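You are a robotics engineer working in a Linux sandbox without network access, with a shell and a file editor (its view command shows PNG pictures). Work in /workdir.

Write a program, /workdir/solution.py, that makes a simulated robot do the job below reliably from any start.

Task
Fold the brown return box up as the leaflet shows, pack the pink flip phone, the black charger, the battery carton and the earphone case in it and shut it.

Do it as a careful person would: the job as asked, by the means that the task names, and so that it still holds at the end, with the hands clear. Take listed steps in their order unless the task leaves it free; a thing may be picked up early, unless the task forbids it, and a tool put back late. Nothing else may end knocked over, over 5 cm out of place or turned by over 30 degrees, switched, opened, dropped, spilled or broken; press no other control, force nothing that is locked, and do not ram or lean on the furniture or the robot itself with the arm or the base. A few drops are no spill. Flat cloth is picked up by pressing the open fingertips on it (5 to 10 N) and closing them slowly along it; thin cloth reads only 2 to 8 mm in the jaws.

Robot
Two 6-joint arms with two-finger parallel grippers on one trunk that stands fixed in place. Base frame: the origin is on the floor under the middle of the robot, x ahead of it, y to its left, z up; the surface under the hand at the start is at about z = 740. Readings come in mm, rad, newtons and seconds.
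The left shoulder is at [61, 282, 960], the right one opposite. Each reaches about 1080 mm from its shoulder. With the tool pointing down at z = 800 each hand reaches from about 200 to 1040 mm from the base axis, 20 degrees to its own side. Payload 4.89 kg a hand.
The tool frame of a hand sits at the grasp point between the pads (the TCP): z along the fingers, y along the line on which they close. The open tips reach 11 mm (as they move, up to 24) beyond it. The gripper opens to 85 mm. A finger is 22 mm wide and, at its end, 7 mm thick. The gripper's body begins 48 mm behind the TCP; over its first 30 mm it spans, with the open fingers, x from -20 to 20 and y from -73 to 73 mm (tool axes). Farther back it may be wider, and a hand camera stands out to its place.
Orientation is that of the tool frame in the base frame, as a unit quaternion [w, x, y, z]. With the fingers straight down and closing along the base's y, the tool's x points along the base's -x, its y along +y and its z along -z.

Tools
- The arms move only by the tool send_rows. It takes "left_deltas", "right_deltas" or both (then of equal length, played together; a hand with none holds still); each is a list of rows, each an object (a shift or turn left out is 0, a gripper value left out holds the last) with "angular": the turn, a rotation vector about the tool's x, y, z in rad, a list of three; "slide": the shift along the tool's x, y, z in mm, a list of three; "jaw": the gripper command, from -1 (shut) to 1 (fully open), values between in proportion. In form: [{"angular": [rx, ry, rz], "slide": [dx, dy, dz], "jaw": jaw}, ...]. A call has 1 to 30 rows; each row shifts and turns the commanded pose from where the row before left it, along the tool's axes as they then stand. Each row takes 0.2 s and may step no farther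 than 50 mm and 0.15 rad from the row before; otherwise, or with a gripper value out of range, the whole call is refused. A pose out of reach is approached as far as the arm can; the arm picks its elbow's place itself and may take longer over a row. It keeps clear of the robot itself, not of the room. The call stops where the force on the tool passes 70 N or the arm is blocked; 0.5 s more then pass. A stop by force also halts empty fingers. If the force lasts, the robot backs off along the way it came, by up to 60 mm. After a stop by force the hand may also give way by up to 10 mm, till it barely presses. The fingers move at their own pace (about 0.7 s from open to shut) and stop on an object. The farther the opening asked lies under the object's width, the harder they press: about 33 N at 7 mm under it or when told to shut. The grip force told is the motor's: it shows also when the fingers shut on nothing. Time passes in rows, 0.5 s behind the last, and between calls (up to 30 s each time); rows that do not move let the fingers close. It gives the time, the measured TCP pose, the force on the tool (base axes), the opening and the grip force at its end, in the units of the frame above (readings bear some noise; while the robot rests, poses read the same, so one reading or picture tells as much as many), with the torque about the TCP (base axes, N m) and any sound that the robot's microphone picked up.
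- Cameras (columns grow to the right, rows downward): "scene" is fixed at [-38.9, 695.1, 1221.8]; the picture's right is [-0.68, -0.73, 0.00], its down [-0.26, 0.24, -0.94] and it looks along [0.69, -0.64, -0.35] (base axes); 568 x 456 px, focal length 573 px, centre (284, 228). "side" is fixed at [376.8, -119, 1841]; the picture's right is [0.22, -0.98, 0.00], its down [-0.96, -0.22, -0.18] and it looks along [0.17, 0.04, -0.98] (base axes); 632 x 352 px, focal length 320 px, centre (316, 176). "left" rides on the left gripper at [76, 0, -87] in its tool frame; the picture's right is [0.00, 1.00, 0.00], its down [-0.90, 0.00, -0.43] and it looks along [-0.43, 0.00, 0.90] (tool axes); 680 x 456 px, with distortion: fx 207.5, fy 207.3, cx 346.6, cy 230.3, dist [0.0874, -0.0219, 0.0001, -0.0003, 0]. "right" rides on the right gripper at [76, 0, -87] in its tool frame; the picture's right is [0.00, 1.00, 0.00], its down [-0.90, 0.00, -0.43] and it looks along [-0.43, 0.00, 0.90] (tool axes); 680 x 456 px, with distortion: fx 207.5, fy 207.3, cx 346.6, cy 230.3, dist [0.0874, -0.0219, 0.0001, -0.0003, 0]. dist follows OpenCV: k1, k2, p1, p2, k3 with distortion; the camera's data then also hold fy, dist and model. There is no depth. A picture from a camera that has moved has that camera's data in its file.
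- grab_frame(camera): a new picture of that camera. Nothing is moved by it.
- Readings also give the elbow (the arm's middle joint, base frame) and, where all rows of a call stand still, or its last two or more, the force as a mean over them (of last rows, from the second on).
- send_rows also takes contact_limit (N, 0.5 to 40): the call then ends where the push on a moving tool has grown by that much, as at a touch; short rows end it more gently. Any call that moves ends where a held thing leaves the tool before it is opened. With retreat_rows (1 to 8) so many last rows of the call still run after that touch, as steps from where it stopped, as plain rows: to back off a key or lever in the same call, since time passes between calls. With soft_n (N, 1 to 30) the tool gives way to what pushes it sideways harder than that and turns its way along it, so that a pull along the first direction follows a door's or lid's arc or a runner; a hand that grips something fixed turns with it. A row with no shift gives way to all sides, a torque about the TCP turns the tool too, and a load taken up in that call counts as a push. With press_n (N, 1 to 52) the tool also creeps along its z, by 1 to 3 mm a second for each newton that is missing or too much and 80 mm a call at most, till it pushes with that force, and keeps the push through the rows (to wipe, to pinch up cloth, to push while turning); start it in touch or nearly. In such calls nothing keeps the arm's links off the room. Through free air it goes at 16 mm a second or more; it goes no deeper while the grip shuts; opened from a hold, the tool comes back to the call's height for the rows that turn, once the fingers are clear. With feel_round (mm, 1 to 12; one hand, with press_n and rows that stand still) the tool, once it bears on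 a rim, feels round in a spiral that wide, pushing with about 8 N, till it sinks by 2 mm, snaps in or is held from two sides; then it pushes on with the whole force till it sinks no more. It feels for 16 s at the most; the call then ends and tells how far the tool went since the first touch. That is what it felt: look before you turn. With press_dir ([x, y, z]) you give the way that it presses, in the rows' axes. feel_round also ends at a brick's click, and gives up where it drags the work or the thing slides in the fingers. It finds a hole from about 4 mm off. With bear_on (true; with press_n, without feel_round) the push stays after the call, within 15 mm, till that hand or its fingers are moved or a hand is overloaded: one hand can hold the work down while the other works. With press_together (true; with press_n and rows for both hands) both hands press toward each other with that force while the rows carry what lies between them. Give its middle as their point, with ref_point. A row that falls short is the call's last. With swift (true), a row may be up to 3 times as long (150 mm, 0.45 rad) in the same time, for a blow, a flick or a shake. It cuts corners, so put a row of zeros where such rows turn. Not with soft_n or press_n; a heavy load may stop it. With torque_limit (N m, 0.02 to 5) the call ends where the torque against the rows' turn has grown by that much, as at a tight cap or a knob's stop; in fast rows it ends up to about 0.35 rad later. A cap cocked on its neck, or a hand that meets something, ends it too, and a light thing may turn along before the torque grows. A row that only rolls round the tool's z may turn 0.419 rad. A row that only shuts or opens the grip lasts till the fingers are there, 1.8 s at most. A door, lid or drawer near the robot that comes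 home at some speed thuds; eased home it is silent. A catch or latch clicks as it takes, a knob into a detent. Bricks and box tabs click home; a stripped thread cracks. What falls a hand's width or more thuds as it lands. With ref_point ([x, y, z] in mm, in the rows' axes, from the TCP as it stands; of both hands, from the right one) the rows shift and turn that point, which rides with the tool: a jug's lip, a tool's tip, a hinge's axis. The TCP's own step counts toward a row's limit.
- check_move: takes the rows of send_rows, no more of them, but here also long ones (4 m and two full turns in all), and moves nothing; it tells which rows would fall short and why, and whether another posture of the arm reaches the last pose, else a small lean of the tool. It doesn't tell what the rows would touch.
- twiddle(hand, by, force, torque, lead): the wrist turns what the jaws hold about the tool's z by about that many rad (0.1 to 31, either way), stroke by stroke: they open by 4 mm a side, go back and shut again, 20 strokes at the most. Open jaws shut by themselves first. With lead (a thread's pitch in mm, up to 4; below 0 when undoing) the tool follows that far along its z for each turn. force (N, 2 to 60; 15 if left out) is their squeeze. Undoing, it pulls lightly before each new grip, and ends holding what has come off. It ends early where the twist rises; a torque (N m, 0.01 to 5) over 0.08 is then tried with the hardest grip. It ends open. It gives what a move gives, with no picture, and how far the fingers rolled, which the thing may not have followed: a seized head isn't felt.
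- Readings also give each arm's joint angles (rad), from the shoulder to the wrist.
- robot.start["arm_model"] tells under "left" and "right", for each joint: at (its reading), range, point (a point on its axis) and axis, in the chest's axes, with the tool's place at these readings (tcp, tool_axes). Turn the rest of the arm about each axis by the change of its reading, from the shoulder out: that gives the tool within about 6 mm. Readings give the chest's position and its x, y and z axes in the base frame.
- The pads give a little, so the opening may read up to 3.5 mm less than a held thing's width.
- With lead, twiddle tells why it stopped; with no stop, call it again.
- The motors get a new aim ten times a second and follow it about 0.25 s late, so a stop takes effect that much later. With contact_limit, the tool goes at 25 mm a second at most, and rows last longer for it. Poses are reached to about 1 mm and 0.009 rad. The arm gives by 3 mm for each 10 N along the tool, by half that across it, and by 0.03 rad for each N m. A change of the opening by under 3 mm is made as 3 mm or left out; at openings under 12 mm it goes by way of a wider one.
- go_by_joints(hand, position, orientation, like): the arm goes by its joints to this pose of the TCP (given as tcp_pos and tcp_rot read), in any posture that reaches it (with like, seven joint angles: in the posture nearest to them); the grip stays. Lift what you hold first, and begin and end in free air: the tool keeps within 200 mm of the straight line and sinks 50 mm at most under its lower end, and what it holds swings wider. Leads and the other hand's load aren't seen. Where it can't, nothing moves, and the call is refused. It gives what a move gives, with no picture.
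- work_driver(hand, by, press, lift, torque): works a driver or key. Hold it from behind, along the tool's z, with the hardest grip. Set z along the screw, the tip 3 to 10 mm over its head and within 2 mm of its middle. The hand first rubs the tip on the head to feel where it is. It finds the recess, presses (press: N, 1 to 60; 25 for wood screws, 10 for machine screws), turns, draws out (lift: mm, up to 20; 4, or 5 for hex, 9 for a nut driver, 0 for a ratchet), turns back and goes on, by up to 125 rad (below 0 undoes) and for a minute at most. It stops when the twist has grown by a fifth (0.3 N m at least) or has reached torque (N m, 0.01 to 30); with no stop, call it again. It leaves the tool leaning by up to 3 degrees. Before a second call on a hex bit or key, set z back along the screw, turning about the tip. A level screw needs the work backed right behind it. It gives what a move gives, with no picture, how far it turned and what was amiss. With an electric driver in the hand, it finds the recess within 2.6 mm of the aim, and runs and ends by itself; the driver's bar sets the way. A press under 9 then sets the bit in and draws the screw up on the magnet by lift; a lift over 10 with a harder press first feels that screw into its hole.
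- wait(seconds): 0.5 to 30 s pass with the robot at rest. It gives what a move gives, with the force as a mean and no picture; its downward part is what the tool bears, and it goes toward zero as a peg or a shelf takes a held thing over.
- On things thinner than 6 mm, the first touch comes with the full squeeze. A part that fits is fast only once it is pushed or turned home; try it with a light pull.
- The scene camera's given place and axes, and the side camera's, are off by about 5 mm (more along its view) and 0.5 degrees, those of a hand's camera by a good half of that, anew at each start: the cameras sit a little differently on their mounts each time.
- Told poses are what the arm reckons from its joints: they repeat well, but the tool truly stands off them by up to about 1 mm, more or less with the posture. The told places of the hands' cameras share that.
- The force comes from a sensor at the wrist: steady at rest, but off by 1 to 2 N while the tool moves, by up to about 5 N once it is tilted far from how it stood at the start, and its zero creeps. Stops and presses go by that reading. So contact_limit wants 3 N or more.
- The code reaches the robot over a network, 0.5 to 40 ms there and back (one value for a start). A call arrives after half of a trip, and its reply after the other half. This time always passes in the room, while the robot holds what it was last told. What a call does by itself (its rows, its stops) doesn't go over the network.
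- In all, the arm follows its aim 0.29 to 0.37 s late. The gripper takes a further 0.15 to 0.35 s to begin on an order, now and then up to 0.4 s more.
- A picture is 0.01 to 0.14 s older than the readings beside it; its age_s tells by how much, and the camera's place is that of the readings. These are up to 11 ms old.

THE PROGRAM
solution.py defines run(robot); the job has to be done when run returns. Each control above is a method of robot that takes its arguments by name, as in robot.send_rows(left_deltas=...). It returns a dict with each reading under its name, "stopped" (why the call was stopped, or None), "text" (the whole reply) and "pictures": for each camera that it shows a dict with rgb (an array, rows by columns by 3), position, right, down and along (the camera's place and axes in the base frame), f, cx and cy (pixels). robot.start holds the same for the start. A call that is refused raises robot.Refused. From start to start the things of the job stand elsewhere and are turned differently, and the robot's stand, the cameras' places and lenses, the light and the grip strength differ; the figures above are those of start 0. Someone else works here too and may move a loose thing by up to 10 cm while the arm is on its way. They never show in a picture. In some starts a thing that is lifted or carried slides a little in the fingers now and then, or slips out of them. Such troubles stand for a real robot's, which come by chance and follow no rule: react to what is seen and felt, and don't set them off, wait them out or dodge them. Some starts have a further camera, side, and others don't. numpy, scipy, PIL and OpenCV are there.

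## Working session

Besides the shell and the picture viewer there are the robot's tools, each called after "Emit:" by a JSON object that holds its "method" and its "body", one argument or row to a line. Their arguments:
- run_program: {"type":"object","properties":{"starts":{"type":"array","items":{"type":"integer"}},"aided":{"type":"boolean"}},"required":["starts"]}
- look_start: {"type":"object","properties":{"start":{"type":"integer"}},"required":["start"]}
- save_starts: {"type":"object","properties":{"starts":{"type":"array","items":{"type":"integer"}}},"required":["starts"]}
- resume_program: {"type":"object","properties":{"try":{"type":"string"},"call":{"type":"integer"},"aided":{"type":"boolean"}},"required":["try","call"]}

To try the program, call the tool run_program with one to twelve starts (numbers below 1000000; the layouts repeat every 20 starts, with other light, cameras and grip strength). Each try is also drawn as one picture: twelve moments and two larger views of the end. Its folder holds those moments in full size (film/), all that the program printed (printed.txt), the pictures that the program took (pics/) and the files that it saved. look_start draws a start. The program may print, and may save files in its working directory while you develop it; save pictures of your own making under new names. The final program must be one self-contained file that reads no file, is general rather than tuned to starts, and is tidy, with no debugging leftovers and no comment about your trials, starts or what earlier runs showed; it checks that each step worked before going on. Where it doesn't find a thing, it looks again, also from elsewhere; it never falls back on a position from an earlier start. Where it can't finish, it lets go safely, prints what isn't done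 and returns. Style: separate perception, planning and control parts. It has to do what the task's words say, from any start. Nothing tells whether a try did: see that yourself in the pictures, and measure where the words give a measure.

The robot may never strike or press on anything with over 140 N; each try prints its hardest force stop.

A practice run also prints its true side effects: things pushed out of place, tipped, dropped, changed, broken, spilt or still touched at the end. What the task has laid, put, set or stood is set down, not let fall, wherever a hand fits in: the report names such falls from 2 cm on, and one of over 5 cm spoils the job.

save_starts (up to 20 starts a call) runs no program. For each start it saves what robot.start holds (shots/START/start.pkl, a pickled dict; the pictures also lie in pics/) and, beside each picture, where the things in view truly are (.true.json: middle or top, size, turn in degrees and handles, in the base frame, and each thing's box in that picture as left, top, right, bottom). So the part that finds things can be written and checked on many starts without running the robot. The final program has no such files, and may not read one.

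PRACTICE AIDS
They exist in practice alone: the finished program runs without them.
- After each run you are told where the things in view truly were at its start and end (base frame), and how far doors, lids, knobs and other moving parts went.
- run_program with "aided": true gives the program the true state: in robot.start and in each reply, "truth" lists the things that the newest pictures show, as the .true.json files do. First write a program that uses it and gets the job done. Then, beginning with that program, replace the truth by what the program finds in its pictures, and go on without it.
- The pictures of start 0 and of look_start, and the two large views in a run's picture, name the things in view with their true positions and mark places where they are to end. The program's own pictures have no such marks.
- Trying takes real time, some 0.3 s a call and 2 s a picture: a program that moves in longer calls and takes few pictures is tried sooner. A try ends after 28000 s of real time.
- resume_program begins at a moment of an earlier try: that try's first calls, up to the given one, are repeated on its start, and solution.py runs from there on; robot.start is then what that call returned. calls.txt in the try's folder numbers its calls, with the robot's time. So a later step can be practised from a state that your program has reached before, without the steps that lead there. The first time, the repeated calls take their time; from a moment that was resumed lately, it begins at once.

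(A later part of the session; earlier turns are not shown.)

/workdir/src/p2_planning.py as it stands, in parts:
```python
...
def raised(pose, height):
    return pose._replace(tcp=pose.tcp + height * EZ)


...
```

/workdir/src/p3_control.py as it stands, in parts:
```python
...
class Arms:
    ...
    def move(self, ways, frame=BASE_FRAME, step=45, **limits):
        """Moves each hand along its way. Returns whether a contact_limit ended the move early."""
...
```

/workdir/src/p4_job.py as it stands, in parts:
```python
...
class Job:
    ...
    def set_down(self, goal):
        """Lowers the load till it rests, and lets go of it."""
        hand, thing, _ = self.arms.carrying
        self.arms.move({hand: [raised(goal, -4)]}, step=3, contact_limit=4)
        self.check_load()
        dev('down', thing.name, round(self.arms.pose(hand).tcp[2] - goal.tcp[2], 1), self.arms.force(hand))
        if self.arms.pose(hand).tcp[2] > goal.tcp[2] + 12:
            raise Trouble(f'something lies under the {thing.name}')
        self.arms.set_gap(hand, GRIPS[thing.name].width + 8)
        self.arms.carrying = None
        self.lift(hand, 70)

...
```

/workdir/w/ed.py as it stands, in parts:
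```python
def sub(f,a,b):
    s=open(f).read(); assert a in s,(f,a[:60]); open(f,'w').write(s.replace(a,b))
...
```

```bash
cd /workdir && cat src/p1_perception.py
```

```text
# ======================================================================================
# Perception
# ======================================================================================

def colour_field(rgb, colour):
    """About 1 where a picture (scaled so that the table is white) shows the colour, else 0."""
    r, g, b = np.moveaxis(rgb, -1, 0)
    total = r + g + b + 0.3
    if colour == 'brown':
        field = (r - b - np.maximum(abs(r + b - 2 * g) - 0.1, 0)) / total / 0.12
    elif colour == 'pink':
        field = np.minimum(r - g, 2 * (b - g)) / total / 0.12
    elif colour == 'teal':
        field = (g - r - 1.5 * np.maximum(abs(b - g) - 0.08, 0)) / total / 0.18
    elif colour == 'blue':
        field = np.minimum(b - g, 2 * (g - r)) / total / 0.1
    else:
        field = (0.72 - rgb.max(-1)) / 0.42
    return np.clip(field, 0, 1.1).astype(np.float32)


def sample(image, uv, outside=0):
    uv = np.asarray(uv, np.float32)
    grid = uv.reshape(-1, 1, 2) if uv.ndim == 2 else uv
    values = cv2.remap(image, grid, None, cv2.INTER_LINEAR, borderValue=outside)
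    return values.reshape(uv.shape[:-1] + image.shape[2:])


def fill_hulls(size, point_sets):
    mask = np.zeros(size, np.uint8)
    for uv in point_sets:
        uv = uv[np.isfinite(uv[:, 0])]
        if len(uv) > 2:
            cv2.fillConvexPoly(mask, cv2.convexHull((np.clip(uv, -4e3, 4e3) * 8).astype(np.int32)), 1, shift=3)
    return mask


class Camera:
    """What is learnt about a hand camera: the error of its mount and the colour of the table."""

    def __init__(self):
        self.mount = np.zeros(6)
        self.white = None
        self.maps = None

    def rectify(self, picture):
        """The picture without distortion, and the mask of its usable pixels."""
        rgb = picture['rgb']
        if self.maps is None:
            rows, columns = rgb.shape[:2]
            f, cx, cy = picture['f'], picture['cx'], picture['cy']
            lens = np.array([[f, 0, cx], [0, picture.get('fy', f), cy], [0, 0, 1.0]])
            ideal = np.array([[f, 0, cx], [0, f, cy], [0, 0, 1.0]])
            dist = np.array(picture.get('dist', np.zeros(5)), float)
            u, v = cv2.initUndistortRectifyMap(lens, dist, None, ideal, (columns, rows), cv2.CV_32FC1)
            radius = np.hypot(*np.meshgrid(np.arange(columns) - cx, np.arange(rows) - cy)) / f
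            self.maps = u, v, (u > 2) & (u < columns - 3) & (v > 2) & (v < rows - 3) & (radius < 1.65)
        u, v, usable = self.maps
        return cv2.remap(rgb, u, v, cv2.INTER_LINEAR).astype(np.float32), usable


class View:
    """One picture of a hand camera, as a pinhole picture with the hands masked out."""

    def __init__(self, picture, camera, hands):
        self.camera = camera
        self.position = np.array(picture['position'], float)
        self.axes = np.array([picture['right'], picture['down'], picture['along']], float)
        self.f, self.centre = picture['f'], vec(picture['cx'], picture['cy']) - 0.5
        rgb, usable = camera.rectify(picture)
        self.size = usable.shape
        blocks = [block @ axes.T + tcp for tcp, axes, gap in hands for block in hand_blocks(gap)]
        covered = fill_hulls(self.size, [self.project(b) for b in blocks
                                         if np.linalg.norm(b.mean(0) - self.position) > 35])
        self.clear = (usable & (covered == 0)).astype(np.float32)
        if camera.white is None:
            camera.white = self.table_colour(rgb)
        self.rgb = cv2.GaussianBlur(rgb / camera.white, (0, 0), 0.7)
        self.fields = {}

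    def table_colour(self, rgb):
        """The commonest bright colour of the surface under the camera."""
        offsets = np.stack(np.meshgrid(np.arange(-150, 220, 4), np.arange(-280, 280, 4), [0]), -1)
        uv = self.project(offsets.reshape(-1, 3) + vec(*self.position[:2], TABLE_Z))
        colours = sample(rgb, uv)[sample(self.clear, uv) > 0.99]
        blue = colours[:, 2]
        return np.median(colours[blue > 0.8 * np.percentile(blue, 90)], 0).astype(np.float32)

    def project(self, points):
        mount = self.camera.mount
        local = (points - self.position) @ self.axes.T - mount[:3]
        local = local + np.cross(np.radians(mount[3:]), local)
        depth = np.where(local[..., 2:] > 8, local[..., 2:], np.nan)
        return self.centre + self.f * local[..., :2] / depth

    def keep_to(self, table):
        """Masks out all that is not seen against the table's top."""
        outline = np.array(rectangle(table.front + 3, table.front + 600, table.right + 8, table.left - 8))
        grid = np.linspace(np.linspace(outline[0], outline[1], 40), np.linspace(outline[3], outline[2], 40), 40)
        points = np.column_stack([grid.reshape(-1, 2), np.full(1600, TABLE_Z)])
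        self.clear *= fill_hulls(self.size, [self.project(points)])

    def field(self, colour):
        if colour not in self.fields:
            self.fields[colour] = colour_field(self.rgb, colour)
        return self.fields[colour]


class Map:
    """Views laid onto a level plane, each cell taken from the camera that sees it most steeply.
    Models are cast onto it from the cameras or, if plumb, straight down."""

    def __init__(self, views, centre, half_size, cell, height=0.0, plumb=False):
        self.cell, self.z = cell, TABLE_Z + height
        self.corner = np.array(centre[:2], float) - half_size
        self.position = np.mean([view.position for view in views], 0) + plumb * 1e6 * EZ
        xs, ys = (np.arange(0, 2 * half, cell) for half in np.broadcast_to(half_size, 2))
        self.xy = np.stack(np.meshgrid(xs, ys), -1) + self.corner
        points = np.dstack([self.xy, np.full(self.xy.shape[:2], self.z)])
        self.size = points.shape[:2]
        self.rgb = np.zeros(points.shape, np.float32)
        nearest = np.full(self.size, np.inf)
        for view in views:
            uv = np.nan_to_num(view.project(points), nan=-9)
            distance = np.linalg.norm(points - view.position, axis=-1)
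            better = (sample(view.clear, uv) > 0.99) & (distance < nearest)
            self.rgb[better], nearest[better] = sample(view.rgb, uv)[better], distance[better]
        self.clear = np.isfinite(nearest).astype(np.float32)

    def project(self, points):
        rays = points - self.position
        scale = (self.z - self.position[2]) / np.minimum(rays[..., 2:], -20)
        return (self.position[:2] + scale * rays[..., :2] - self.corner) / self.cell

    def field(self, colour):
        return colour_field(self.rgb, colour) * self.clear


def silhouette(view, solids):
    return fill_hulls(view.size, [view.project(shape.hull @ axes.T + origin) for shape, origin, axes in solids])


def rim_points(solids):
    return np.vstack([shape.rim @ axes.T + origin for shape, origin, axes in solids])


def find_edges(view, solids, colour, span):
    """Where the outline of a model truly runs, searched within span pixels along its normals.

    Returns the indices of the rim points that were found, their places and normals in the
    picture, and the number of rim points that should have been seen.
    """
    points = rim_points(solids)
    tangents = np.vstack([shape.tangents @ axes.T for shape, _, axes in solids])
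    uv = np.nan_to_num(view.project(points), nan=-99)
    along = np.nan_to_num(view.project(points + tangents), nan=-98) - uv
    length = np.linalg.norm(along, axis=1, keepdims=True) + 1e-9
    normals = along[:, ::-1] * (1, -1) / length
    mask = silhouette(view, solids).astype(np.float32)
    normals *= np.sign(sample(mask, uv - 3 * normals) - sample(mask, uv + 3 * normals))[:, None]
    keep = (length[:, 0] > 0.15) & normals.any(1)
    for offset, inside in ((-4, True), (1.6, False), (5, False)):
        keep &= (sample(mask, uv + offset * normals) > 0.5) == inside
        keep &= sample(view.clear, uv + offset * normals) > 0.99
    index = np.flatnonzero(keep)
    if not len(index):
        return index, uv[index], normals[index], 0
    uv, normals = uv[index], normals[index]

    offsets = np.arange(-span - 3, span + 3.1, 0.5)
    lines = uv[:, None] + offsets[:, None] * normals[:, None]
    profile = sample(view.field(colour), lines)
    box = np.ones((1, 6), np.float32) / 6
    inner = cv2.filter2D(profile, -1, box, anchor=(5, 0))
    outer = cv2.filter2D(profile, -1, box, anchor=(0, 0))
    seen = cv2.erode(sample(view.clear, lines), np.ones((1, 13))) > 0.99
    step = np.where(seen & (abs(offsets) <= span), inner - outer, 0)
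    best = np.argmax(step * (1 - 0.3 * abs(offsets) / span), 1)
    rows = np.arange(len(index))
    near = np.clip(best[:, None] + np.arange(-5, 6), 1, len(offsets) - 2)
    slope = np.maximum(profile[rows[:, None], near - 1] - profile[rows[:, None], near + 1], 0) ** 2 + 1e-9
    place = (slope * offsets[near]).sum(1) / slope.sum(1)
    good = (step[rows, best] > 0.28) & (outer[rows, best] < 0.5)
    return index[good], (uv + place[:, None] * normals)[good], normals[good], len(index)


Fit = namedtuple('Fit', 'support count error')


def fit_outline(views, model, colour, state, spread, spans=(12, 8, 5, 4, 3), cameras=()):
    """Adjusts the entries of state named in spread, and the mounts of the given cameras, till the
    outline of model(state) lies on the edges of the colour in the views."""
    bias = [0.0]
    free = [(state, key, sigma) for key, sigma in spread.items()] + [(bias, 0, 0.3)]
    free += [(camera.mount, k, sigma) for camera in cameras
             for k, sigma in enumerate((3, 3, 5, 0.3, 0.3, 0.3))]
    prior = np.array([store[key] for store, key, _ in free], float)
    sigmas = np.array([sigma for _, _, sigma in free])
    for span in spans:
        edges = [find_edges(view, model(state), colour, span) for view in views]
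        expected = sum(edge[3] for edge in edges)
        if sum(len(edge[0]) for edge in edges) < 8:
            return Fit(0.0, 0, np.full(len(spread), np.inf))

        def misses():
            points = rim_points(model(state))
            return np.nan_to_num(np.concatenate([
                ((view.project(points[index]) - found) * normals).sum(1)
                for view, (index, found, normals, _) in zip(views, edges)])) + bias[0]

        miss = misses()
        slopes = np.zeros((len(miss), len(free)))
        for k, (store, key, _) in enumerate(free):
            store[key] += 0.02
            slopes[:, k] = (misses() - miss) / 0.02
            store[key] -= 0.02
        now = np.array([store[key] for store, key, _ in free], float)
        change = np.zeros(len(free))
        for tolerance in (span / 2, span / 3, span / 4, span / 4):
            weights = 0.3 / (1 + ((miss + slopes @ change) / tolerance) ** 2) ** 2
            normal = slopes.T @ (weights[:, None] * slopes) + np.diag(sigmas ** -2)
            change = np.linalg.solve(normal, (prior - now) / sigmas ** 2 - slopes.T @ (weights * miss))
        for (store, key, _), delta in zip(free, change):
            store[key] += delta
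    count = int((abs(miss + slopes @ change) < 0.6 * spans[-1]).sum())
    return Fit(count / expected, count, np.sqrt(np.diag(np.linalg.inv(normal)))[:len(spread)])


def search_pose(chart, model, colour, state, yaws, radius):
    """Moves state to the best match of the model's shadow with the colour on a Map."""
    evidence = (np.minimum(chart.field(colour), 1) - 0.5) * chart.clear
    cells = int(radius / chart.cell)
    evidence = cv2.copyMakeBorder(evidence, *[cells] * 4, cv2.BORDER_CONSTANT, value=0)
    best = (-np.inf,)
    for yaw in yaws:
        shadow = silhouette(chart, model({**state, 'yaw': yaw})).astype(np.float32)
        _, score, _, place = cv2.minMaxLoc(cv2.matchTemplate(evidence, shadow, cv2.TM_CCORR))
        best = max(best, (score, yaw, place, shadow.sum()))
    score, state['yaw'], place, area = best
    state['x'] += (place[0] - cells) * chart.cell
    state['y'] += (place[1] - cells) * chart.cell
    return 2 * score / max(area, 1)


Table = namedtuple('Table', 'front right left')


def find_table(views):
    """The front and side edges of the table under the survey views."""
    chart = Map(views, (620, 0), vec(400, 720), 3.0)
    xs, ys = chart.xy[0, :, 0], chart.xy[:, 0, 1]
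    red, green, blue = np.moveaxis(chart.rgb, -1, 0)
    value = np.where(chart.clear > 0, chart.rgb.max(-1), np.nan)
    middle = np.nan_to_num(value[abs(ys) < 280], nan=0.3)
    step = np.convolve(np.median(middle, 0), np.repeat([1.0, -1.0], 5), 'same')
    front = xs[10:130][np.argmax(step[10:130])] - 1.5
    band = (xs > front + 10) & (xs < front + 400)
    foreign = ((value < 0.5) | (green - np.maximum(red, blue) > 0.08) | np.isnan(value))[:, band].mean(1) > 0.3
    return Table(front, ys[foreign & (ys < 0)].max(initial=ys[0]), ys[foreign & (ys > 0)].min(initial=ys[-1]))


def find_blank(views, table):
    """The pose of the flat blank, or None."""
    state = dict(x=table.front + 200, y=(table.left + table.right) / 2, yaw=0.0)
    chart = Map(views, (state['x'], state['y']), 400, 4.0)
    search_pose(chart, box_solids, 'brown', state, np.arange(-180, 180, 4.0), 300)
    fit = fit_outline(views, box_solids, 'brown', state, dict(x=20, y=20, yaw=10))
    return state if fit.support > 0.45 and fit.count > 100 else None


def mark_contrast(view, thing, state):
    """How much the faintest of the thing's marks stands out, if it lies in this pose.
    Marks that are out of sight count as barely seen."""
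    origin, axes = flat_frame(state['x'], state['y'], state['yaw'], state['z'])
    contrasts = []
    for x, y, z, half_width, half_length in thing.marks:
        across = np.linspace(-half_width - 4, half_width + 4, 25)
        grid = np.stack(np.meshgrid(x + across, y + np.linspace(-half_length, half_length, 9), [z]), -1)
        uv = np.nan_to_num(view.project(grid[:, :, 0] @ axes.T + origin), nan=-9)
        if sample(view.clear, uv).min() < 0.99:
            return 0.015
        shade = sample(view.rgb, uv).mean((0, 2))
        contrasts.append((shade - np.polyval(np.polyfit(across, shade, 1), across)).std())
    return min(contrasts)


def find_thing(views, thing, centre, half_size, z=0.0):
    """The pose of a thing that lies z above the table within half_size of centre, or None."""
    state = dict(x=centre[0], y=centre[1], yaw=0.0, z=z)
    chart = Map(views, centre, half_size, 2.0, z + thing.size[2], plumb=True)
    yaws = np.arange(0, 180, 10.0) if thing.marks else [0.0]
    if search_pose(chart, thing.solids, thing.colour, state, yaws, np.max(half_size)) < 0.05:
        return None
    state = refine_thing(views, thing, state)
    if state and thing.marks:
        x, y = placed((thing.patch.hull.min(0) + thing.patch.hull.max(0))[:2], state)
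        flipped = dict(state, x=x, y=y, yaw=wrap(state['yaw'] + 180))
        state = max(state, flipped, key=lambda pose: sum(mark_contrast(view, thing, pose) for view in views))
        state = refine_thing(views, thing, state)
    return state


def refine_thing(views, thing, state):
    """The pose of a thing that lies within a few mm of state, or None."""
    state = dict(state)
    spread = dict(x=5, y=5, yaw=10) if thing.marks else dict(x=5, y=5)
    fit = fit_outline(views, thing.solids, thing.colour, state, spread, spans=(8, 6, 5, 4))
    return state if fit.support > 0.45 else None


def refine_box(views, state):
    """Fits the box's pose, allowing for folded creases that stand a little off their angles."""
    trial = dict(state)
    spread = dict(x=8, y=8, yaw=4, **{name: 4 for name in PANELS if state.get(name) and name not in ('top', 'inner')})
    fit = fit_outline(views, box_solids, 'brown', trial, spread)
    state.update(x=trial['x'], y=trial['y'], yaw=trial['yaw'])
    dev('   fit', round(fit.support, 2), fit.count, fit.error[:3], *[f'{short(n)}={trial[n]:.0f}' for n in list(spread)[3:]])
    return fit


def agreement(views, state):
    """How well the box's silhouette covers the brown of the views and nothing else."""
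    solids = box_solids(state)
    return sum((silhouette(view, solids) * view.clear * (np.minimum(view.field('brown'), 1) - 0.5)).sum()
               for view in views)


def track_box(views, state, alternatives=({},)):
    """The state of the box, last seen in state, with the likeliest of several sets of crease
    angles; the first of them wins a tie. None if it is not to be seen."""
    def best_near(pose):
        trials = [{**state, **angles, **{key: pose[key] for key in ('x', 'y', 'yaw')}} for angles in alternatives]
        fits = [refine_box(views, trial) for trial in trials]
        scores = [agreement(views, trial) - 100 * (index > 0) for index, trial in enumerate(trials)]
        dev('   scores', np.round(scores - max(scores)))
        index = int(np.argmax(scores))
        return scores[index], trials[index], fits[index]

    score, found, fit = best_near(state)
    if fit.support < 0.75:
        far = {**state, **alternatives[0]}
        chart = Map(views, placed((0, 50), state), 360, 4.0)
        for swing in (45, 12, 6):
            search_pose(chart, box_solids, 'brown', far, far['yaw'] + np.arange(-swing, swing + 1, 3.0), 140)
        far_score, far_found, far_fit = best_near(far)
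        if far_score > score and far_fit.support > fit.support + 0.1:
            found, fit = far_found, far_fit
    return found if fit.support > 0.5 and fit.count > 30 else None


def displacement(before, after):
    """How far the corners of the tray have moved."""
    corners = rectangle(-SIDE_X, SIDE_X, -END_Y, END_Y)
    return np.linalg.norm(placed(corners, after) - placed(corners, before), axis=1).max()
```

```bash
cd /workdir && cat src/z_dev.py w/build.py w/log.sh w/ed.py w/v1.py w/dev.py
```

```text
# ---------------- development harness ----------------
import pickle, os
np.set_printoptions(precision=1, suppress=True, linewidth=200)
LOG = open('log.txt', 'w', buffering=1)
class Spy:
    def __init__(s, r, n0): s.r = r; s.n = n0; s.start = r.start; s.Refused = r.Refused; s.T = {}; s.t = r.start['t']; s.pics = 0
    def __getattr__(s, name):
        def call(**kw):
            out = getattr(s.r, name)(**kw); s.n += 1; s.t = out.get('t', s.t)
            for t in out.get('truth', []): s.T[t['name']] = t
            if name == 'grab_frame': s.last = out
            else:
                extra = [l for l in out['text'].split('\n') if l.split(':')[0] not in out or l.startswith('sound')]
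                print(f'   #{s.n} {name[:4]}', *[f"{h[0]}:{vec(*out[h+'_force'])} g{out[h+'_finger_gap']:.1f}" for h in ('left', 'right')], out['stopped'] or '', ' | '.join(extra)[:200], file=LOG)
            return out
        return call
SPY = None; JOB = None
def dev(*a): print(f'[{SPY.n} {SPY.t:.0f}s]', *a, file=LOG)
_print = print
def print(*a, **k):
    if k or a[0].startswith(('Not done', 'The box is')): _print(*a, **k)
    if not k: dev('!!', *a)
def short(n): return ''.join(w[0] for w in n.split()) if ' ' in n else n[:2]
TN = {'front': 'front wall', 'top': 'wall top', 'inner': 'inner wall', 'back': 'back wall', 'flap': 'lid flap', 'left wing': 'left lid wing', 'right wing': 'right lid wing'}
def compare(tag):
    b = JOB.box; t = SPY.T.get('brown return box'); out = []
    for n in PANELS:
        tt = SPY.T.get('brown return box ' + TN.get(n, n), {}).get('now')
        if b.get(n) or (tt and abs(tt) > 1.5): out.append(f"{short(n)}={b.get(n,0):.0f}" + ('' if tt is None else f'/{tt:.0f}'))
    dev(tag, vec(b['x'], b['y'], b['yaw']), t and ('err', vec(b['x'] - t['centre'][0], b['y'] - t['centre'][1], wrap(b['yaw'] - t['yaw']))), *out)
_look = Eyes.look
def look(self, *hands):
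    views = []
    for h in hands:
        views += _look(self, h); p = dict(SPY.last['pictures'][HAND[h]])
        p['rgb'] = cv2.imencode('.png', p['rgb'])[1]
        pickle.dump(dict(pic=p, hand=h, hands=[tuple(self.arms.pose(e)) for e in HAND], truth=dict(SPY.T), box=JOB.box and dict(JOB.box), things=dict(JOB.things),
                         mount=self.cameras[h].mount, white=self.cameras[h].white, table=self.table and tuple(self.table)), open(f'v{SPY.n:04d}.pkl', 'wb'))
    return views
Eyes.look = look
def after(name):
    f = getattr(Job, name)
    def g(self, *a, **k):
        try: return f(self, *a, **k)
        finally:
            if self.box: compare(name)
    setattr(Job, name, g)
for n in ('inspect', 'confirm_box', 'find_everything'): after(n)
KEYS = ('box', 'things', 'packed', 'holder')
_persist = Job.persist
def persist(self, name, *a, **k):
    global RESUME
    if RESUME:
        if name != RESUME['step']: return True
        RESUME = None
    if STOP and name.startswith(STOP): return False
    dev('==', name)
    if self.box:
        st = {k: getattr(self, k) for k in KEYS}
        st.update(step=name, n=SPY.n, table=tuple(self.table), aim={h: tuple(p) for h, p in self.arms.aim.items()}, cams={h: (c.mount, c.white) for h, c in self.eyes.cameras.items()})
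        pickle.dump(st, open(f'ck{SPY.n:04d}.pkl', 'wb'))
    return _persist(self, name, *a, **k)
Job.persist = persist
_init = Job.__init__
def init(self, robot):
    global JOB
    _init(self, robot); JOB = self
    if RESUME:
        for k in KEYS: setattr(self, k, RESUME[k])
        self.table = self.eyes.table = Table(*RESUME['table']); self.arms.aim = {h: Pose(*p) for h, p in RESUME['aim'].items()}
        for h, (m, w) in RESUME['cams'].items(): self.eyes.cameras[h].mount, self.eyes.cameras[h].white = m, w
Job.__init__ = init
_run = run
def run(robot):
    global SPY
    SPY = Spy(robot, RESUME['n'] if RESUME else 0); _run(SPY); _print(f'{SPY.n} calls {SPY.t:.0f} s')
"""build.py [final] | [stop=prefix] [ck=path]"""
import sys,glob,pickle,base64
a=dict(x.split('=',1) if '=' in x else (x,1) for x in sys.argv[1:])
s=''.join(open(f).read() for f in sorted(glob.glob('/workdir/src/p*.py')))
if 'final' in a:
    s=''.join(l for l in s.splitlines(True) if not l.lstrip().startswith('dev('))
else:
    s+=open('/workdir/src/z_dev.py').read()+f"\nSTOP={a.get('stop')!r}\nRESUME=None\n"
    if 'ck' in a: s+=f"import base64\nRESUME=pickle.loads(base64.b64decode({base64.b64encode(open(a['ck'],'rb').read())!r}))\n"
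    if 'extra' in a: s+=open(a['extra']).read()
open('/workdir/solution.py','w').write(s); compile(s,'solution.py','exec')
# log.sh START [grep pattern]
d=$(ls -d /workdir/runs/*_start$1 | tail -1); echo $d
grep -v '^  ' $d/log.txt | grep -v ' fit \| scores ' | sed -E 's/ +/ /g; s/\[ /[/g; s/array//; s/ (ls|rs|lfe|rfe|lbe|rbe|fr|to|in|lw|rw)=(88|90)(\/(8[5-9]|9[0-3]))?( |$)/ /g; s/ (ls|rs|lfe|rfe|lbe|rbe|fr|to|in|lw|rw)=(88|90)(\/(8[5-9]|9[0-3]))?( |$)/ /g' | grep -E "${2:-.}" | cut -c1-150
def sub(f,a,b):
    s=open(f).read(); assert a in s,(f,a[:60]); open(f,'w').write(s.replace(a,b))
def between(f,a,b,new):
    s=open(f).read(); i=s.index(a); j=s.index(b,i); open(f,'w').write(s[:i]+new+s[j:])
G,P,L,C,J,Z=['/workdir/src/'+n+'.py' for n in('p0_geometry','p1_perception','p2_planning','p3_control','p4_job','z_dev')]
exec(open('/workdir/w/dev.py').read())
run=sys.argv[1]; ims=[]
for n in sys.argv[2:]:
    v=rview(run,int(n.rstrip('t'))); ims.append(overlay(v,box_solids(tstate(v) if n.endswith('t') else v.d['box'])))
save([ims[i:i+2] for i in range(0,len(ims),2)])
import pickle,sys,time,glob,os
for f in sorted(glob.glob('/workdir/src/p[012]_*.py')): exec(compile(open(f).read(),f,'exec'))
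from PIL import Image
np.set_printoptions(precision=1,suppress=True,linewidth=200)
def truth(c,name='brown return box'):
    t=[t for t in c['truth'] if t['name']==name]; return t and t[0]
def lview(s,n,cams):
    c=pickle.load(open(f'/workdir/runs/030_start{s}/{n}.pkl','rb')); v=View(c,cams[c['hand']],[(*c['tcp'],c['gap'])]); v.raw=c; return v
def u8(a): return np.clip(a*170,0,255).astype(np.uint8)
def save(rows,name='/workdir/w/a.png'): Image.fromarray(np.vstack([np.hstack(r) for r in rows])).save(name)
def overlay(v,solids,colour='brown',span=4):
    im=u8(v.rgb*(0.6+0.4*v.clear[...,None])+0.2*(1-v.clear[...,None])).copy()
    m=silhouette(v,solids); e=m-cv2.erode(m,np.ones((3,3))); im[e>0]=(0,0,255)
    i,uv,n,_=find_edges(v,solids,colour,span)
    for p in uv: cv2.circle(im,tuple(np.round(p).astype(int)),1,(0,255,0),-1)
    return im
def dev(*a):
    if VERB: print(*a)
VERB=False
def short(n): return ''.join(w[0] for w in n.split()) if ' ' in n else n[:2]
TN = {'front': 'front wall', 'top': 'wall top', 'inner': 'inner wall', 'back': 'back wall', 'flap': 'lid flap', 'left wing': 'left lid wing', 'right wing': 'right lid wing'}
def rview(run,n,keep=True):
    d=pickle.load(open(f'/workdir/runs/{run}/v{n:04d}.pkl','rb')); p=d['pic']; p['rgb']=cv2.imdecode(p['rgb'],1)
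    c=Camera(); c.mount,c.white=d['mount'],d['white']; v=View(p,c,d['hands']); v.d=d
    if d['table'] and keep: v.keep_to(Table(*d['table']))
    return v
def tstate(v):
    T=v.d['truth']; t=T['brown return box']; st=dict(x=t['centre'][0],y=t['centre'][1],yaw=t['yaw'])
    for n in PANELS: st[n]=T.get('brown return box '+TN.get(n,n),{}).get('now',0)
    return st
```

```bash
cd /workdir && python3 w/build.py ck=runs/031_start0/ck0152.pkl && grep -n "^15[0-3]\b\|^ *15[0-3]" runs/031_start0/calls.txt | cut -c1-200
```

```text
150:150 231.1 s send_rows
151:151 231.1 s grab_frame
152:152 231.1 s grab_frame
153:153 235.6 s send_rows
```

Emit:
{"method": "resume_program", "body": {
  "try": "031_start0",
  "call": 152,
  "aided": true
}}

```text
start 0: the program ran to its end; ended at 626 s after 229 calls; force stops 0; side effects: none; picture: runs/032_start0/film.png
truly, at the start (base frame, mm): brown return box middle [544.0, -22.0, 741.0], turned -87.0 degrees; pink flip phone middle [618.0, 161.0, 749.0], turned -96.0 degrees; brown return box inside top [546.0, -22.0, 743.0], turned -87.0 degrees; black charger middle [689.0, 243.0, 751.0], turned 116.0 degrees; battery carton middle [734.0, -253.0, 748.0], turned 64.0 degrees; earphone case middle [453.0, -247.0, 750.0], turned 161.0 degrees; brown return box left back ear middle [627.0, 95.0, 741.0], turned to 0.0 degrees (shut 90.0, open 0.0); leaflet middle [929.0, 236.0, 873.0], turned -86.0 degrees; brown return box left lid wing middle [713.0, 89.0, 741.0], turned to 0.0 degrees (shut 90.0, open 0.0); brown return box left side middle [539.0, 91.0, 741.0], turned to 0.0 degrees (shut 90.0, open 0.0); brown return box right back ear middle [637.0, -131.0, 741.0], turned to 0.0 degrees (shut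 90.0, open 0.0); brown return box right lid wing middle [722.0, -117.0, 741.0], turned to 0.0 degrees (shut 90.0, open 0.0); brown return box right side middle [549.0, -135.0, 741.0], turned to 0.0 degrees (shut 90.0, open 0.0); square speaker middle [712.0, -679.0, 777.0], turned -90.0 degrees; brown return box left front ear middle [449.0, 87.0, 741.0], turned to -0.0 degrees (shut 90.0, open 0.0); blue pin plug middle [750.0, 559.0, 744.0], turned -90.0 degrees
truly, at the end (base frame, mm): brown return box middle [509.0, -23.0, 741.0], turned -93.0 degrees; pink flip phone middle [493.0, 8.0, 752.0], turned 177.0 degrees; brown return box inside top [511.0, -23.0, 743.0], turned -93.0 degrees; black charger middle [487.0, -73.0, 754.0], turned -2.0 degrees; battery carton middle [542.0, 12.0, 751.0], turned -3.0 degrees; earphone case middle [534.0, -68.0, 753.0], turned 129.0 degrees; blue charging lead middle [656.0, 586.0, 742.0]; ferrite rod middle [584.0, -685.0, 754.0], turned -90.0 degrees; blue pin plug middle [750.0, 559.0, 744.0], turned -90.0 degrees; brown return box right side middle [505.0, -115.0, 763.0], turned to 89.4 degrees (shut 90.0, open 0.0); brown return box right lid wing middle [510.0, -111.0, 767.0], turned to 89.1 degrees (shut 90.0, open 0.0); square speaker middle [712.0, -679.0, 777.0], turned -90.0 degrees; yellow charging lead middle [656.0, 695.0, 742.0]; blue wide plug middle [746.0, 611.0, 744.0], turned -90.0 degrees; brown return box right front ear middle [443.0, -85.0, 763.0], turned to 89.5 degrees (shut 90.0, open 0.0); brown return box right back ear middle [569.0, -94.0, 763.0], turned to 89.3 degrees (shut 90.0, open 0.0)
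truly, parts that move: brown return box left back ear turns from 90 (shut) to 0 (open) degrees: 0 at the start, -57.8 to 169.2 on the way, 89.3 at the end; brown return box left lid wing turns from 90 (shut) to 0 (open) degrees: 0 at the start, 0 to 156.8 on the way, 90 at the end; brown return box left side turns from 90 (shut) to 0 (open) degrees: 0 at the start, 0 to 154.4 on the way, 89.4 at the end; brown return box right back ear turns from 90 (shut) to 0 (open) degrees: 0 at the start, -55 to 169.1 on the way, 89.3 at the end; brown return box right lid wing turns from 90 (shut) to 0 (open) degrees: 0 at the start, 0 to 155.3 on the way, 89.1 at the end; brown return box right side turns from 90 (shut) to 0 (open) degrees: 0 at the start, 0 to 153.7 on the way, 89.4 at the end; brown return box left front ear turns from 90 (shut) to 0 (open) degrees: -0 at the start, -57.8 to 169.2 on the way, 89.5 at the end; brown return box right front ear turns from 90 (shut) to 0 (open) degrees: -0 at the start, -55 to 169.9 on the way, 89.5 at the end
The box is folded, packed and shut.
381 calls 626 s
```

```bash
cd /workdir && bash w/log.sh 0
```

```text
/workdir/runs/032_start0
[152 231s] == stand up and lock the front wall
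[158 240s] confirm_box [509.7 -24.6 -90.2] ('err', ([1.7, 0.4, -0.2])) rs=88/87 
[161 245s] edge 0.2 [-0.3 -13. 2.4]
[168 264s] confirm_box [512.3 -24.4 -90.5] ('err', ([1.3, 0.6, -0.5])) fr=50/50 to=33/34 rs=88/87 
[182 287s] roll gap 9.2
[192 304s] inspect [510.7 -23.8 -90.6] ('err', ([-0.3, 1.2, -0.6])) ls=88/89 rfe=88/90 
[192 304s] == raise the left wing
[198 312s] confirm_box [510. -25.3 -90.1] ('err', ([-1. , -0.3, -0.1])) ls=88/89 rfe=88/90 
[201 317s] edge -0.1 [-10.7 -0.6 1.3]
[214 339s] inspect [511.5 -25. -90.6] ('err', ([0.5, -0. , 0.4])) ls=88/89 rs=88/89 
[214 339s] == raise the right wing
[220 347s] confirm_box [512.5 -24.2 -91.1] ('err', ([1.5, 0.8, -0.1])) ls=88/89 rs=88/89 
[223 352s] edge -1.3 [11.4 -2. 1.3]
[236 375s] inspect [512.3 -25.2 -90.4] ('err', ([0.3, -0.2, -0.4])) ls=88/89 rs=88/89 
[236 375s] == raise the flap
[242 386s] confirm_box [511.6 -26. -90.2] ('err', ([-0.4, -1. , -0.2])) ls=88/89 rs=88/89 
[245 392s] edge -0.8 [0.3 14.3 -1.2]
[253 411s] inspect [510.2 -22.6 -91.6] ('err', ([0.2, -0.6, 0.4])) fl=45/45 lw=90/91 rw=90/90
[253 411s] == raise the back wall
[259 417s] confirm_box [511.6 -22.9 -91.7] ('err', ([1.6, -0.9, 0.3])) fl=45/45 lw=90/91 rw=90/90
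[276 451s] inspect [509.7 -24.7 -91.9] ('err', ([-0.3, -0.7, 0.1])) ba=41/41 li=1/-0 fl=45/45 lw=90/91 rw=90/90
[276 451s] == pack the pink flip phone
[285 464s] grip pink flip phone 44.0 31.9
[287 470s] inhand [0.6 -1.9 359.9]
[289 474s] down pink flip phone 5.0 [0.2 -0.7 0.9]
[294 481s] inspect [510.6 -23.3 -92.3] ('err', ([0.6, 0.7, -0.3])) ba=41/41 li=1/-0 fl=45/45 lw=90/91 rw=90/90
[294 481s] == pack the black charger
[303 496s] grip black charger 36.0 32.6
[306 505s] inhand [-4.6 -1.1 -364.2]
[308 510s] down black charger 0.7 [0.9 -0.6 0.7]
[313 517s] inspect [510.8 -23.1 -92.4] ('err', ([0.8, 0.9, -0.4])) ba=41/41 li=1/-0 fl=45/45 lw=90/91 rw=90/90
[313 517s] == pack the battery carton
[322 531s] grip battery carton 58.0 19.3
[324 537s] inhand [2.2 0.6 -0.2]
[326 542s] down battery carton 4.0 [-1.1 0.2 -0.8]
[331 546s] inspect [510.7 -23.2 -92.4] ('err', ([0.7, 0.8, -0.4])) ba=41/41 li=1/-0 fl=45/45 lw=90/91 rw=90/90
[331 546s] == pack the earphone case
[340 560s] grip earphone case 45.2 25.4
[342 565s] inhand [2.5 0.1 32.3]
[344 569s] down earphone case 0.4 [-1.3 -0.2 -0.1]
[349 574s] inspect [510.6 -22.9 -92.4] ('err', ([0.6, 1.1, -0.4])) ba=41/41 li=1/-0 fl=45/45 lw=90/91 rw=90/90
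[349 574s] == shut the lid
[355 582s] confirm_box [511.6 -24.2 -91.9] ('err', ([1.6, -0.2, 0.1])) ba=41/41 li=1/-0 fl=45/45 lw=90/91 rw=90/90
[372 609s] press 6 [1. 0.1 2. ]
[373 610s] press 3 [0.9 -1. 1.9]
[374 611s] press 0 [1. -0.4 0.7]
[375 612s] press -2 [-0.1 -0.5 1.2]
[380 623s] inspect [509.7 -23.6 -92.6] ('err', ([0.7, -0.6, 0.4])) ba=89/87 li=91/94 fl=88/85 lw=90/90 rw=90/89
[381 626s] !! The box is folded, packed and shut.
```

View /workdir/runs/032_start0/film.png

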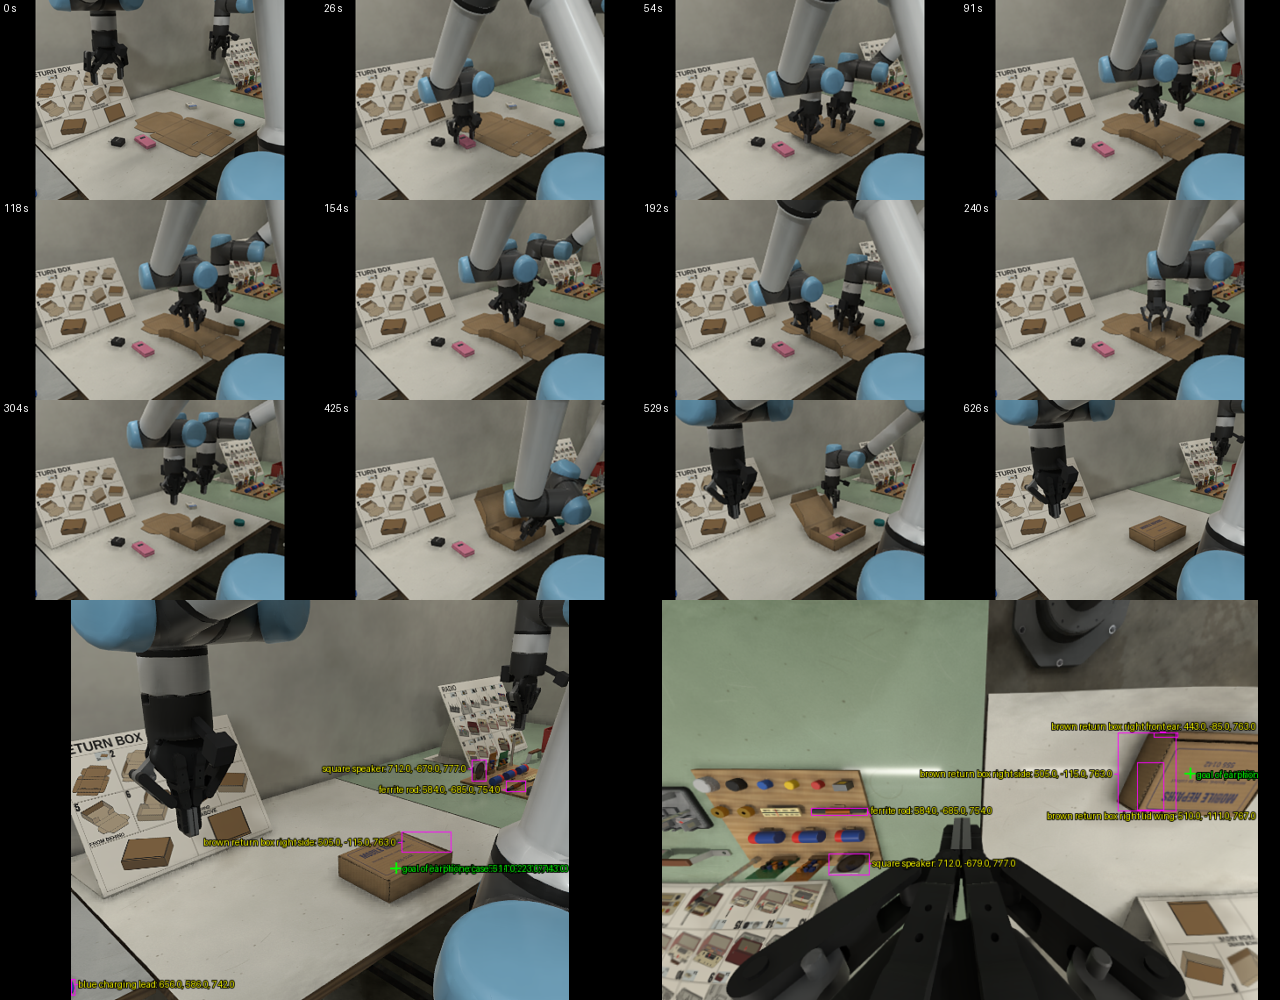

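```bash
cd /workdir && sed -n '/== stand up/,/== raise the left wing/p' runs/032_start0/log.txt | grep '#' | cut -c1-220; sed -n '/== pack the pink/,$p' runs/032_start0/log.txt | cut -c1-260 | grep -v ' fit '| grep -E '#(28[4-9]|29[0-1]|30[7-9]|32[5-7]|34[3-5]|35[0-9]|36|37)|scores|down'; ls runs/032_start0/v03[78]*; python3 w/v1.py 032_start0 348 349 379 380
```

```text
   #153 send l:[ 1.  -0.9  0.1] g0.0 r:[ 0.6  0.1 -0.7] g40.0  
   #154 send l:[ 0.8 -0.6 -0.2] g0.0 r:[ 1.8 -0.2  0. ] g40.0  
   #155 send l:[ 0.8 -0.7  0. ] g0.0 r:[ 0.8  0.6 -0.8] g40.0  
   #156 send l:[ 0.5 -0.7  0. ] g0.0 r:[-5.3  1.7 32.6] g42.0  
   #159 send l:[ 0.3 -0.8  0.5] g0.0 r:[-4.8  1.9 32.4] g42.4  
   #160 send l:[ 0.3 -0.9  0.7] g0.0 r:[-4.9  2.  32.8] g42.0  
   #161 send l:[-13.    0.3   2.4] g0.0 r:[-1.3  1.  30.9] g42.0  
   #162 send l:[-8.7  0.2  0.9] g0.0 r:[ 0.4 -0.3 29.8] g42.4  
   #163 send l:[-0.9 -0.4  4.3] g0.0 r:[ 0.9 -0.4 29.5] g41.6  
   #164 wait l:[-0.6 -0.6  3.9] g0.0 r:[ 0.9 -0.2 29.6] g41.6  
   #165 send l:[0.2 0.  0.2] g0.0 r:[ 0.8 -0.7 29.1] g41.6  
   #166 send l:[ 0.1 -0.8  0.4] g53.6 r:[ 0.7 -0.5 29.6] g41.6  
   #169 send l:[-0.1 -0.6  0. ] g53.6 r:[ 0.5 -0.2 29.7] g41.6  
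   #170 send l:[-1.2 -0.8  0.2] g53.2 r:[ 0.6 -0.3 29.7] g41.6  
   #171 send l:[-2.3  0.3  4.1] g54.0 r:[ 0.4  0.2 29.8] g41.6  
   #172 send l:[-0.9  0.   4.4] g38.4 r:[ 0.8 -0.1 29.3] g41.6  
   #173 send l:[ 0.8 -1.8  5.2] g34.8 r:[ 0.4  0.  29.5] g41.6  
   #174 send l:[ 0.5 -0.9  1.7] g28.4 r:[ 0.4 -0.5  3.6] g39.6 stopped in row 5 (left hand): the held thing left the tool; the commanded pose is now the measured one 
   #175 send l:[ 2.3 -1.1  0.8] g28.4 r:[-1.1 -0.9 34.3] g42.0  
   #176 send l:[0.1 0.3 4. ] g28.0 r:[-1.2 -1.2 33.7] g42.0  
   #177 send l:[-0.5  0.3  3.8] g24.8 r:[-1.4 -1.2 33.8] g42.0  
   #178 send l:[ 1.5 -2.2  4.3] g23.2 r:[-1.2 -1.2 33.8] g42.0  
   #179 send l:[ 2.  -2.   3.1] g19.6 r:[-1.6 -1.1 34. ] g42.0  
   #180 send l:[0.9 0.2 6.9] g14.0 r:[-1.3 -1.3 33.8] g42.0  
   #181 send l:[-2.4 -0.4  5.1] g9.2 r:[-0.6 -1.2 33.7] g42.0  
   #182 wait l:[-2.3 -0.1  5.2] g9.2 r:[-0.9 -1.1 33.4] g42.0  
   #183 send l:[ 0.3 -0.9 -0.2] g19.6 r:[-1.2 -1.2 33.9] g42.0  
   #184 send l:[-0.2 -0.4 -0.4] g19.6 r:[-1.4 -1.2 33.9] g42.0  
   #185 send l:[ 0.3 -0.5  0.3] g0.0 r:[-1.1 -0.9 33.8] g42.0  
   #186 send l:[-2.8  4.3 25.9] g0.0 r:[-0.7 -1.3 32.7] g42.0  
   #187 send l:[ 0.  -0.8 -0.4] g0.0 r:[-1.1 -1.7 33.3] g42.0  
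   #188 send l:[-0.1 -0.8 -0.2] g0.0 r:[ 0.6 -0.4 -0.5] g39.2 stopped in row 4 (right hand): the held thing left the tool; the commanded pose is now the measured one 
   #189 send l:[ 0.4 -0.6 -0.2] g0.0 r:[ 0.1  0.9 -1.6] g39.2  
   #190 send l:[-0.3 -0.7 -0.7] g0.0 r:[-0.5 -0.5 -1.1] g0.0  
   #284 send l:[ 0.1 -0.7  0.1] g60.4 r:[-0.7 -0.1 -0.7] g0.0  
   #285 send l:[ 0.4 -0.5  0.5] g44.0 r:[-0.4 -0.5 -1. ] g0.0  
   #286 send l:[ 0.2 -0.2 -1.3] g44.0 r:[-0.2 -0.2 -0.9] g0.0  
[287 470s]    scores [0.]
   #288 send l:[ 0.1 -0.4 -0.9] g44.0 r:[ 0.  -0.4 -1.1] g0.0  
   #289 send l:[ 0.2 -0.7  0.9] g44.0 r:[-0.4 -0.3 -1. ] g0.0 stopped in row 11 (left hand): the force on the tool changed by as much as was asked; the commanded pose now lies on the row's line, as far along as the tool got 
[289 474s] down pink flip phone 5.0 [ 0.2 -0.7  0.9]
   #290 send l:[ 0.6 -0.3  0. ] g52.0 r:[-0.2 -0.2 -0.8] g0.0  
   #291 send l:[ 0.1 -0.3 -0.5] g52.4 r:[-0.4 -0.4 -0.8] g0.0  
[294 481s]    scores [0.]
[306 505s]    scores [0.]
   #307 send l:[ 0.3 -0.4  0.3] g36.0 r:[-1.  -0.5 -1.9] g0.0  
   #308 send l:[ 0.9 -0.6  0.7] g36.0 r:[-1.  -0.6 -1.7] g0.0 stopped in row 12 (left hand): the force on the tool changed by as much as was asked; the commanded pose now lies on the row's line, as far along as the tool got 
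[308 510s] down black charger 0.7 [ 0.9 -0.6  0.7]
   #309 send l:[ 0.5 -0.4  0.3] g44.8 r:[-1.  -0.8 -1.9] g0.0  
[313 517s]    scores [0.]
[324 537s]    scores [0.]
   #325 send l:[ 0.5 -0.9 -0.3] g0.0 r:[-1.   0.2 -1. ] g58.0  
   #326 send l:[ 0.3 -1.2 -0.2] g0.0 r:[-1.1  0.2 -0.8] g58.0 stopped in row 12 (right hand): the force on the tool changed by as much as was asked; the commanded pose now lies on the row's line, as far along as the tool got 
[326 542s] down battery carton 4.0 [-1.1  0.2 -0.8]
   #327 send l:[ 0.4 -0.9 -0.5] g0.0 r:[-1.2 -0.1 -1.3] g66.0  
[331 546s]    scores [0.]
[342 565s]    scores [0.]
   #343 send l:[ 0.2 -1.2 -0.2] g0.0 r:[-0.7  0.  -1.2] g45.2  
   #344 send l:[ 0.3 -0.9  0. ] g0.0 r:[-1.3 -0.2 -0.1] g45.2 stopped in row 12 (right hand): the force on the tool changed by as much as was asked; the commanded pose now lies on the row's line, as far along as the tool got 
[344 569s] down earphone case 0.4 [-1.3 -0.2 -0.1]
   #345 send l:[ 0.5 -0.9 -0.2] g0.0 r:[-0.9 -0.6 -0.5] g53.6  
[349 574s]    scores [0.]
   #350 send l:[-0.3 -0.8 -0.4] g40.0 r:[-0.6  0.1 -1.2] g0.0  
   #351 send l:[-0.4 -0.8 -0.1] g40.0 r:[-1.1  0.3 -0.8] g0.0  
   #352 send l:[-0.2 -1.1 -0.1] g40.0 r:[-0.7  0.2 -0.9] g0.0  
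   #353 send l:[-2.3  1.2 20.3] g41.2 r:[-0.6  0.1 -0.8] g0.0  
[355 582s]    scores [0.]
   #356 send l:[-2.6  0.6 20.3] g41.2 r:[-0.7  0.3 -0.7] g0.0  
   #357 send l:[-2.1  0.8 20.5] g41.2 r:[-0.8 -0.3 -0.4] g0.0  
   #358 send l:[-1.9  0.7 20.1] g41.2 r:[ 0.4  0.  -1.2] g0.0  
   #359 send l:[-2.5  0.7 20.3] g41.2 r:[0.9 1.7 1.5] g44.8  
   #360 send l:[-2.5  0.5 19.9] g41.2 r:[0.2 0.5 1.6] g66.0  
   #361 send l:[-2.5  0.7 20.3] g41.2 r:[0.1 0.6 1.7] g66.0  
   #362 send l:[ 0.4 -0.7 -0.6] g0.0 r:[0.2 0.5 1.6] g66.0  
   #363 send l:[ 0.3 -0.2 -0.5] g0.0 r:[ 0.2 -0.3  1.2] g66.0  
   #364 send l:[-0.3 -0.5 -0.8] g0.0 r:[0.2 0.7 1. ] g66.0  
   #365 send l:[-3.5 -0.7  0.3] g0.0 r:[1.8 0.5 1.2] g66.0  
   #366 send l:[-4.4 -1.  -0.5] g0.0 r:[3.6 0.4 3.1] g67.2  
   #367 send l:[-4.7 -0.4 -0.3] g0.0 r:[ 3.7 -2.1  7.7] g68.0  
   #368 send l:[-3.1 -0.4 -1.9] g0.0 r:[ 2.5 -0.2  4.2] g67.2  
   #369 send l:[-3.1 -0.6  0. ] g0.0 r:[ 1.7  0.1 -0.1] g66.4 stopped in row 1 (right hand): the held thing left the tool; the commanded pose is now the measured one 
   #370 send l:[-3.5 -0.4 -0.2] g0.0 r:[2.9 0.1 3.5] g67.2  
   #371 send l:[ 0.1 -0.6 -0.6] g0.0 r:[1.2 0.  2.4] g66.8  
   #372 send l:[-0.1 -0.7 -0.7] g0.0 r:[1.  0.1 2. ] g66.4  
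   #373 send l:[ 0.  -0.8 -0.8] g0.0 r:[ 0.9 -1.   1.9] g66.4  
   #374 send l:[ 0.  -0.6 -0.5] g0.0 r:[ 1.  -0.4  0.7] g66.0  
   #375 send l:[ 0.3 -0.8 -0.5] g0.0 r:[-0.1 -0.5  1.2] g66.0  
   #376 wait l:[ 0.1 -0.9 -0.8] g0.0 r:[0.  0.3 1.4] g66.0  
   #377 send l:[ 0.  -0.6 -0.8] g0.0 r:[-0.5  0.2 -1.5] g66.0  
   #378 send l:[ 0.7 -0.2 -0.6] g0.0 r:[-1.5  0.1 -1.2] g0.0  
[380 623s]    scores [    0. -4101. -5488. -5837. -3739. -1596.  -396.]
runs/032_start0/v0379.pkl
runs/032_start0/v0380.pkl
```

View /workdir/w/a.png

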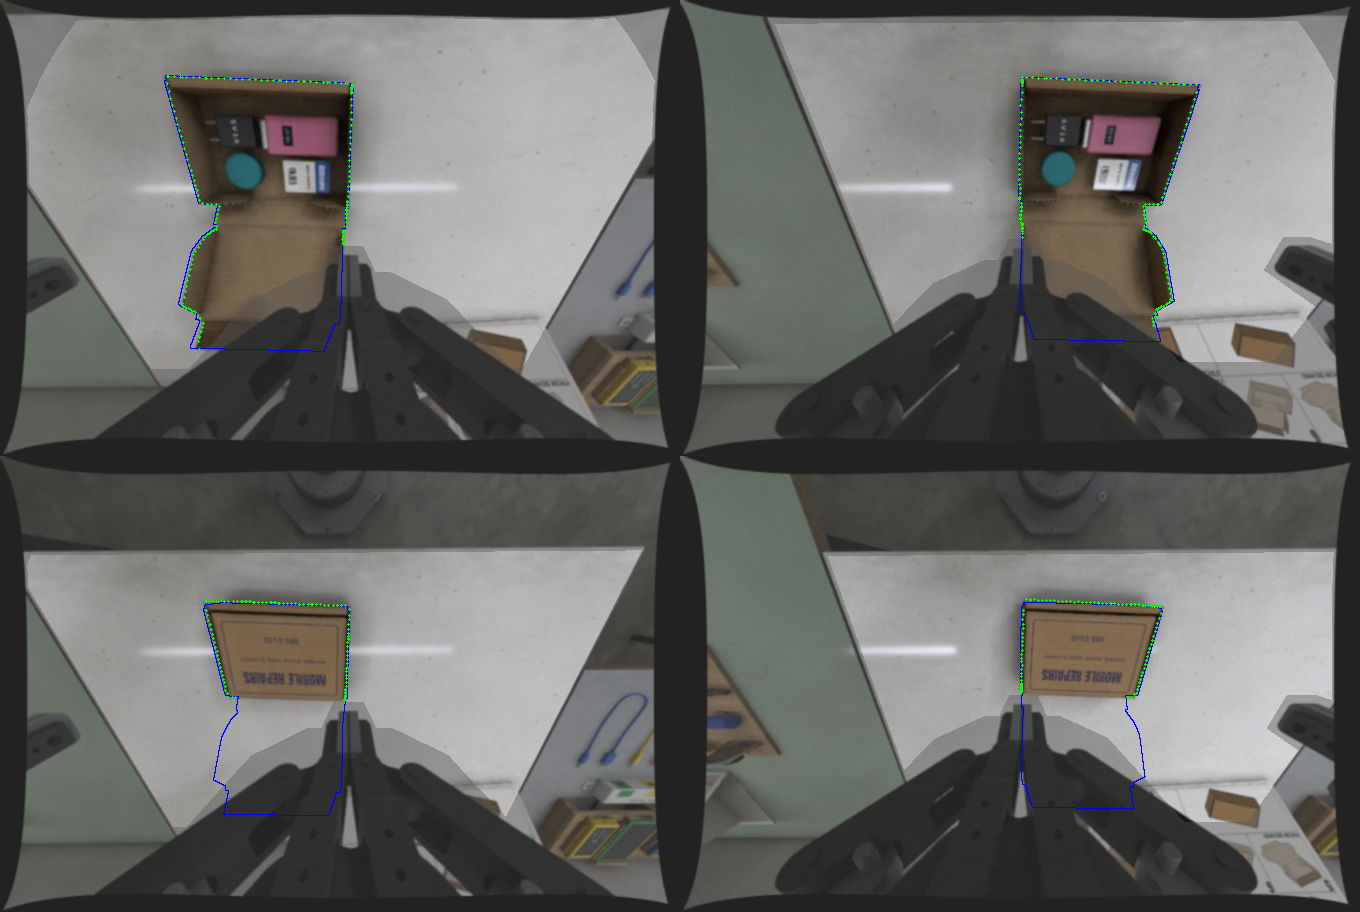

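```bash
cd /workdir && cat > /tmp/e.py <<'EOF'
exec(open('/workdir/w/ed.py').read())
sub(J,"""        self.arms.move({hand: [raised(goal, -4)]}, step=3, contact_limit=4)
""","""        if not self.arms.move({hand: [raised(goal, 5)]}, step=5, contact_limit=4):
            self.arms.move({hand: [raised(goal, -4)]}, step=1, contact_limit=4)
""")
EOF
python3 /tmp/e.py && python3 w/build.py
```

```text
(no output)
```

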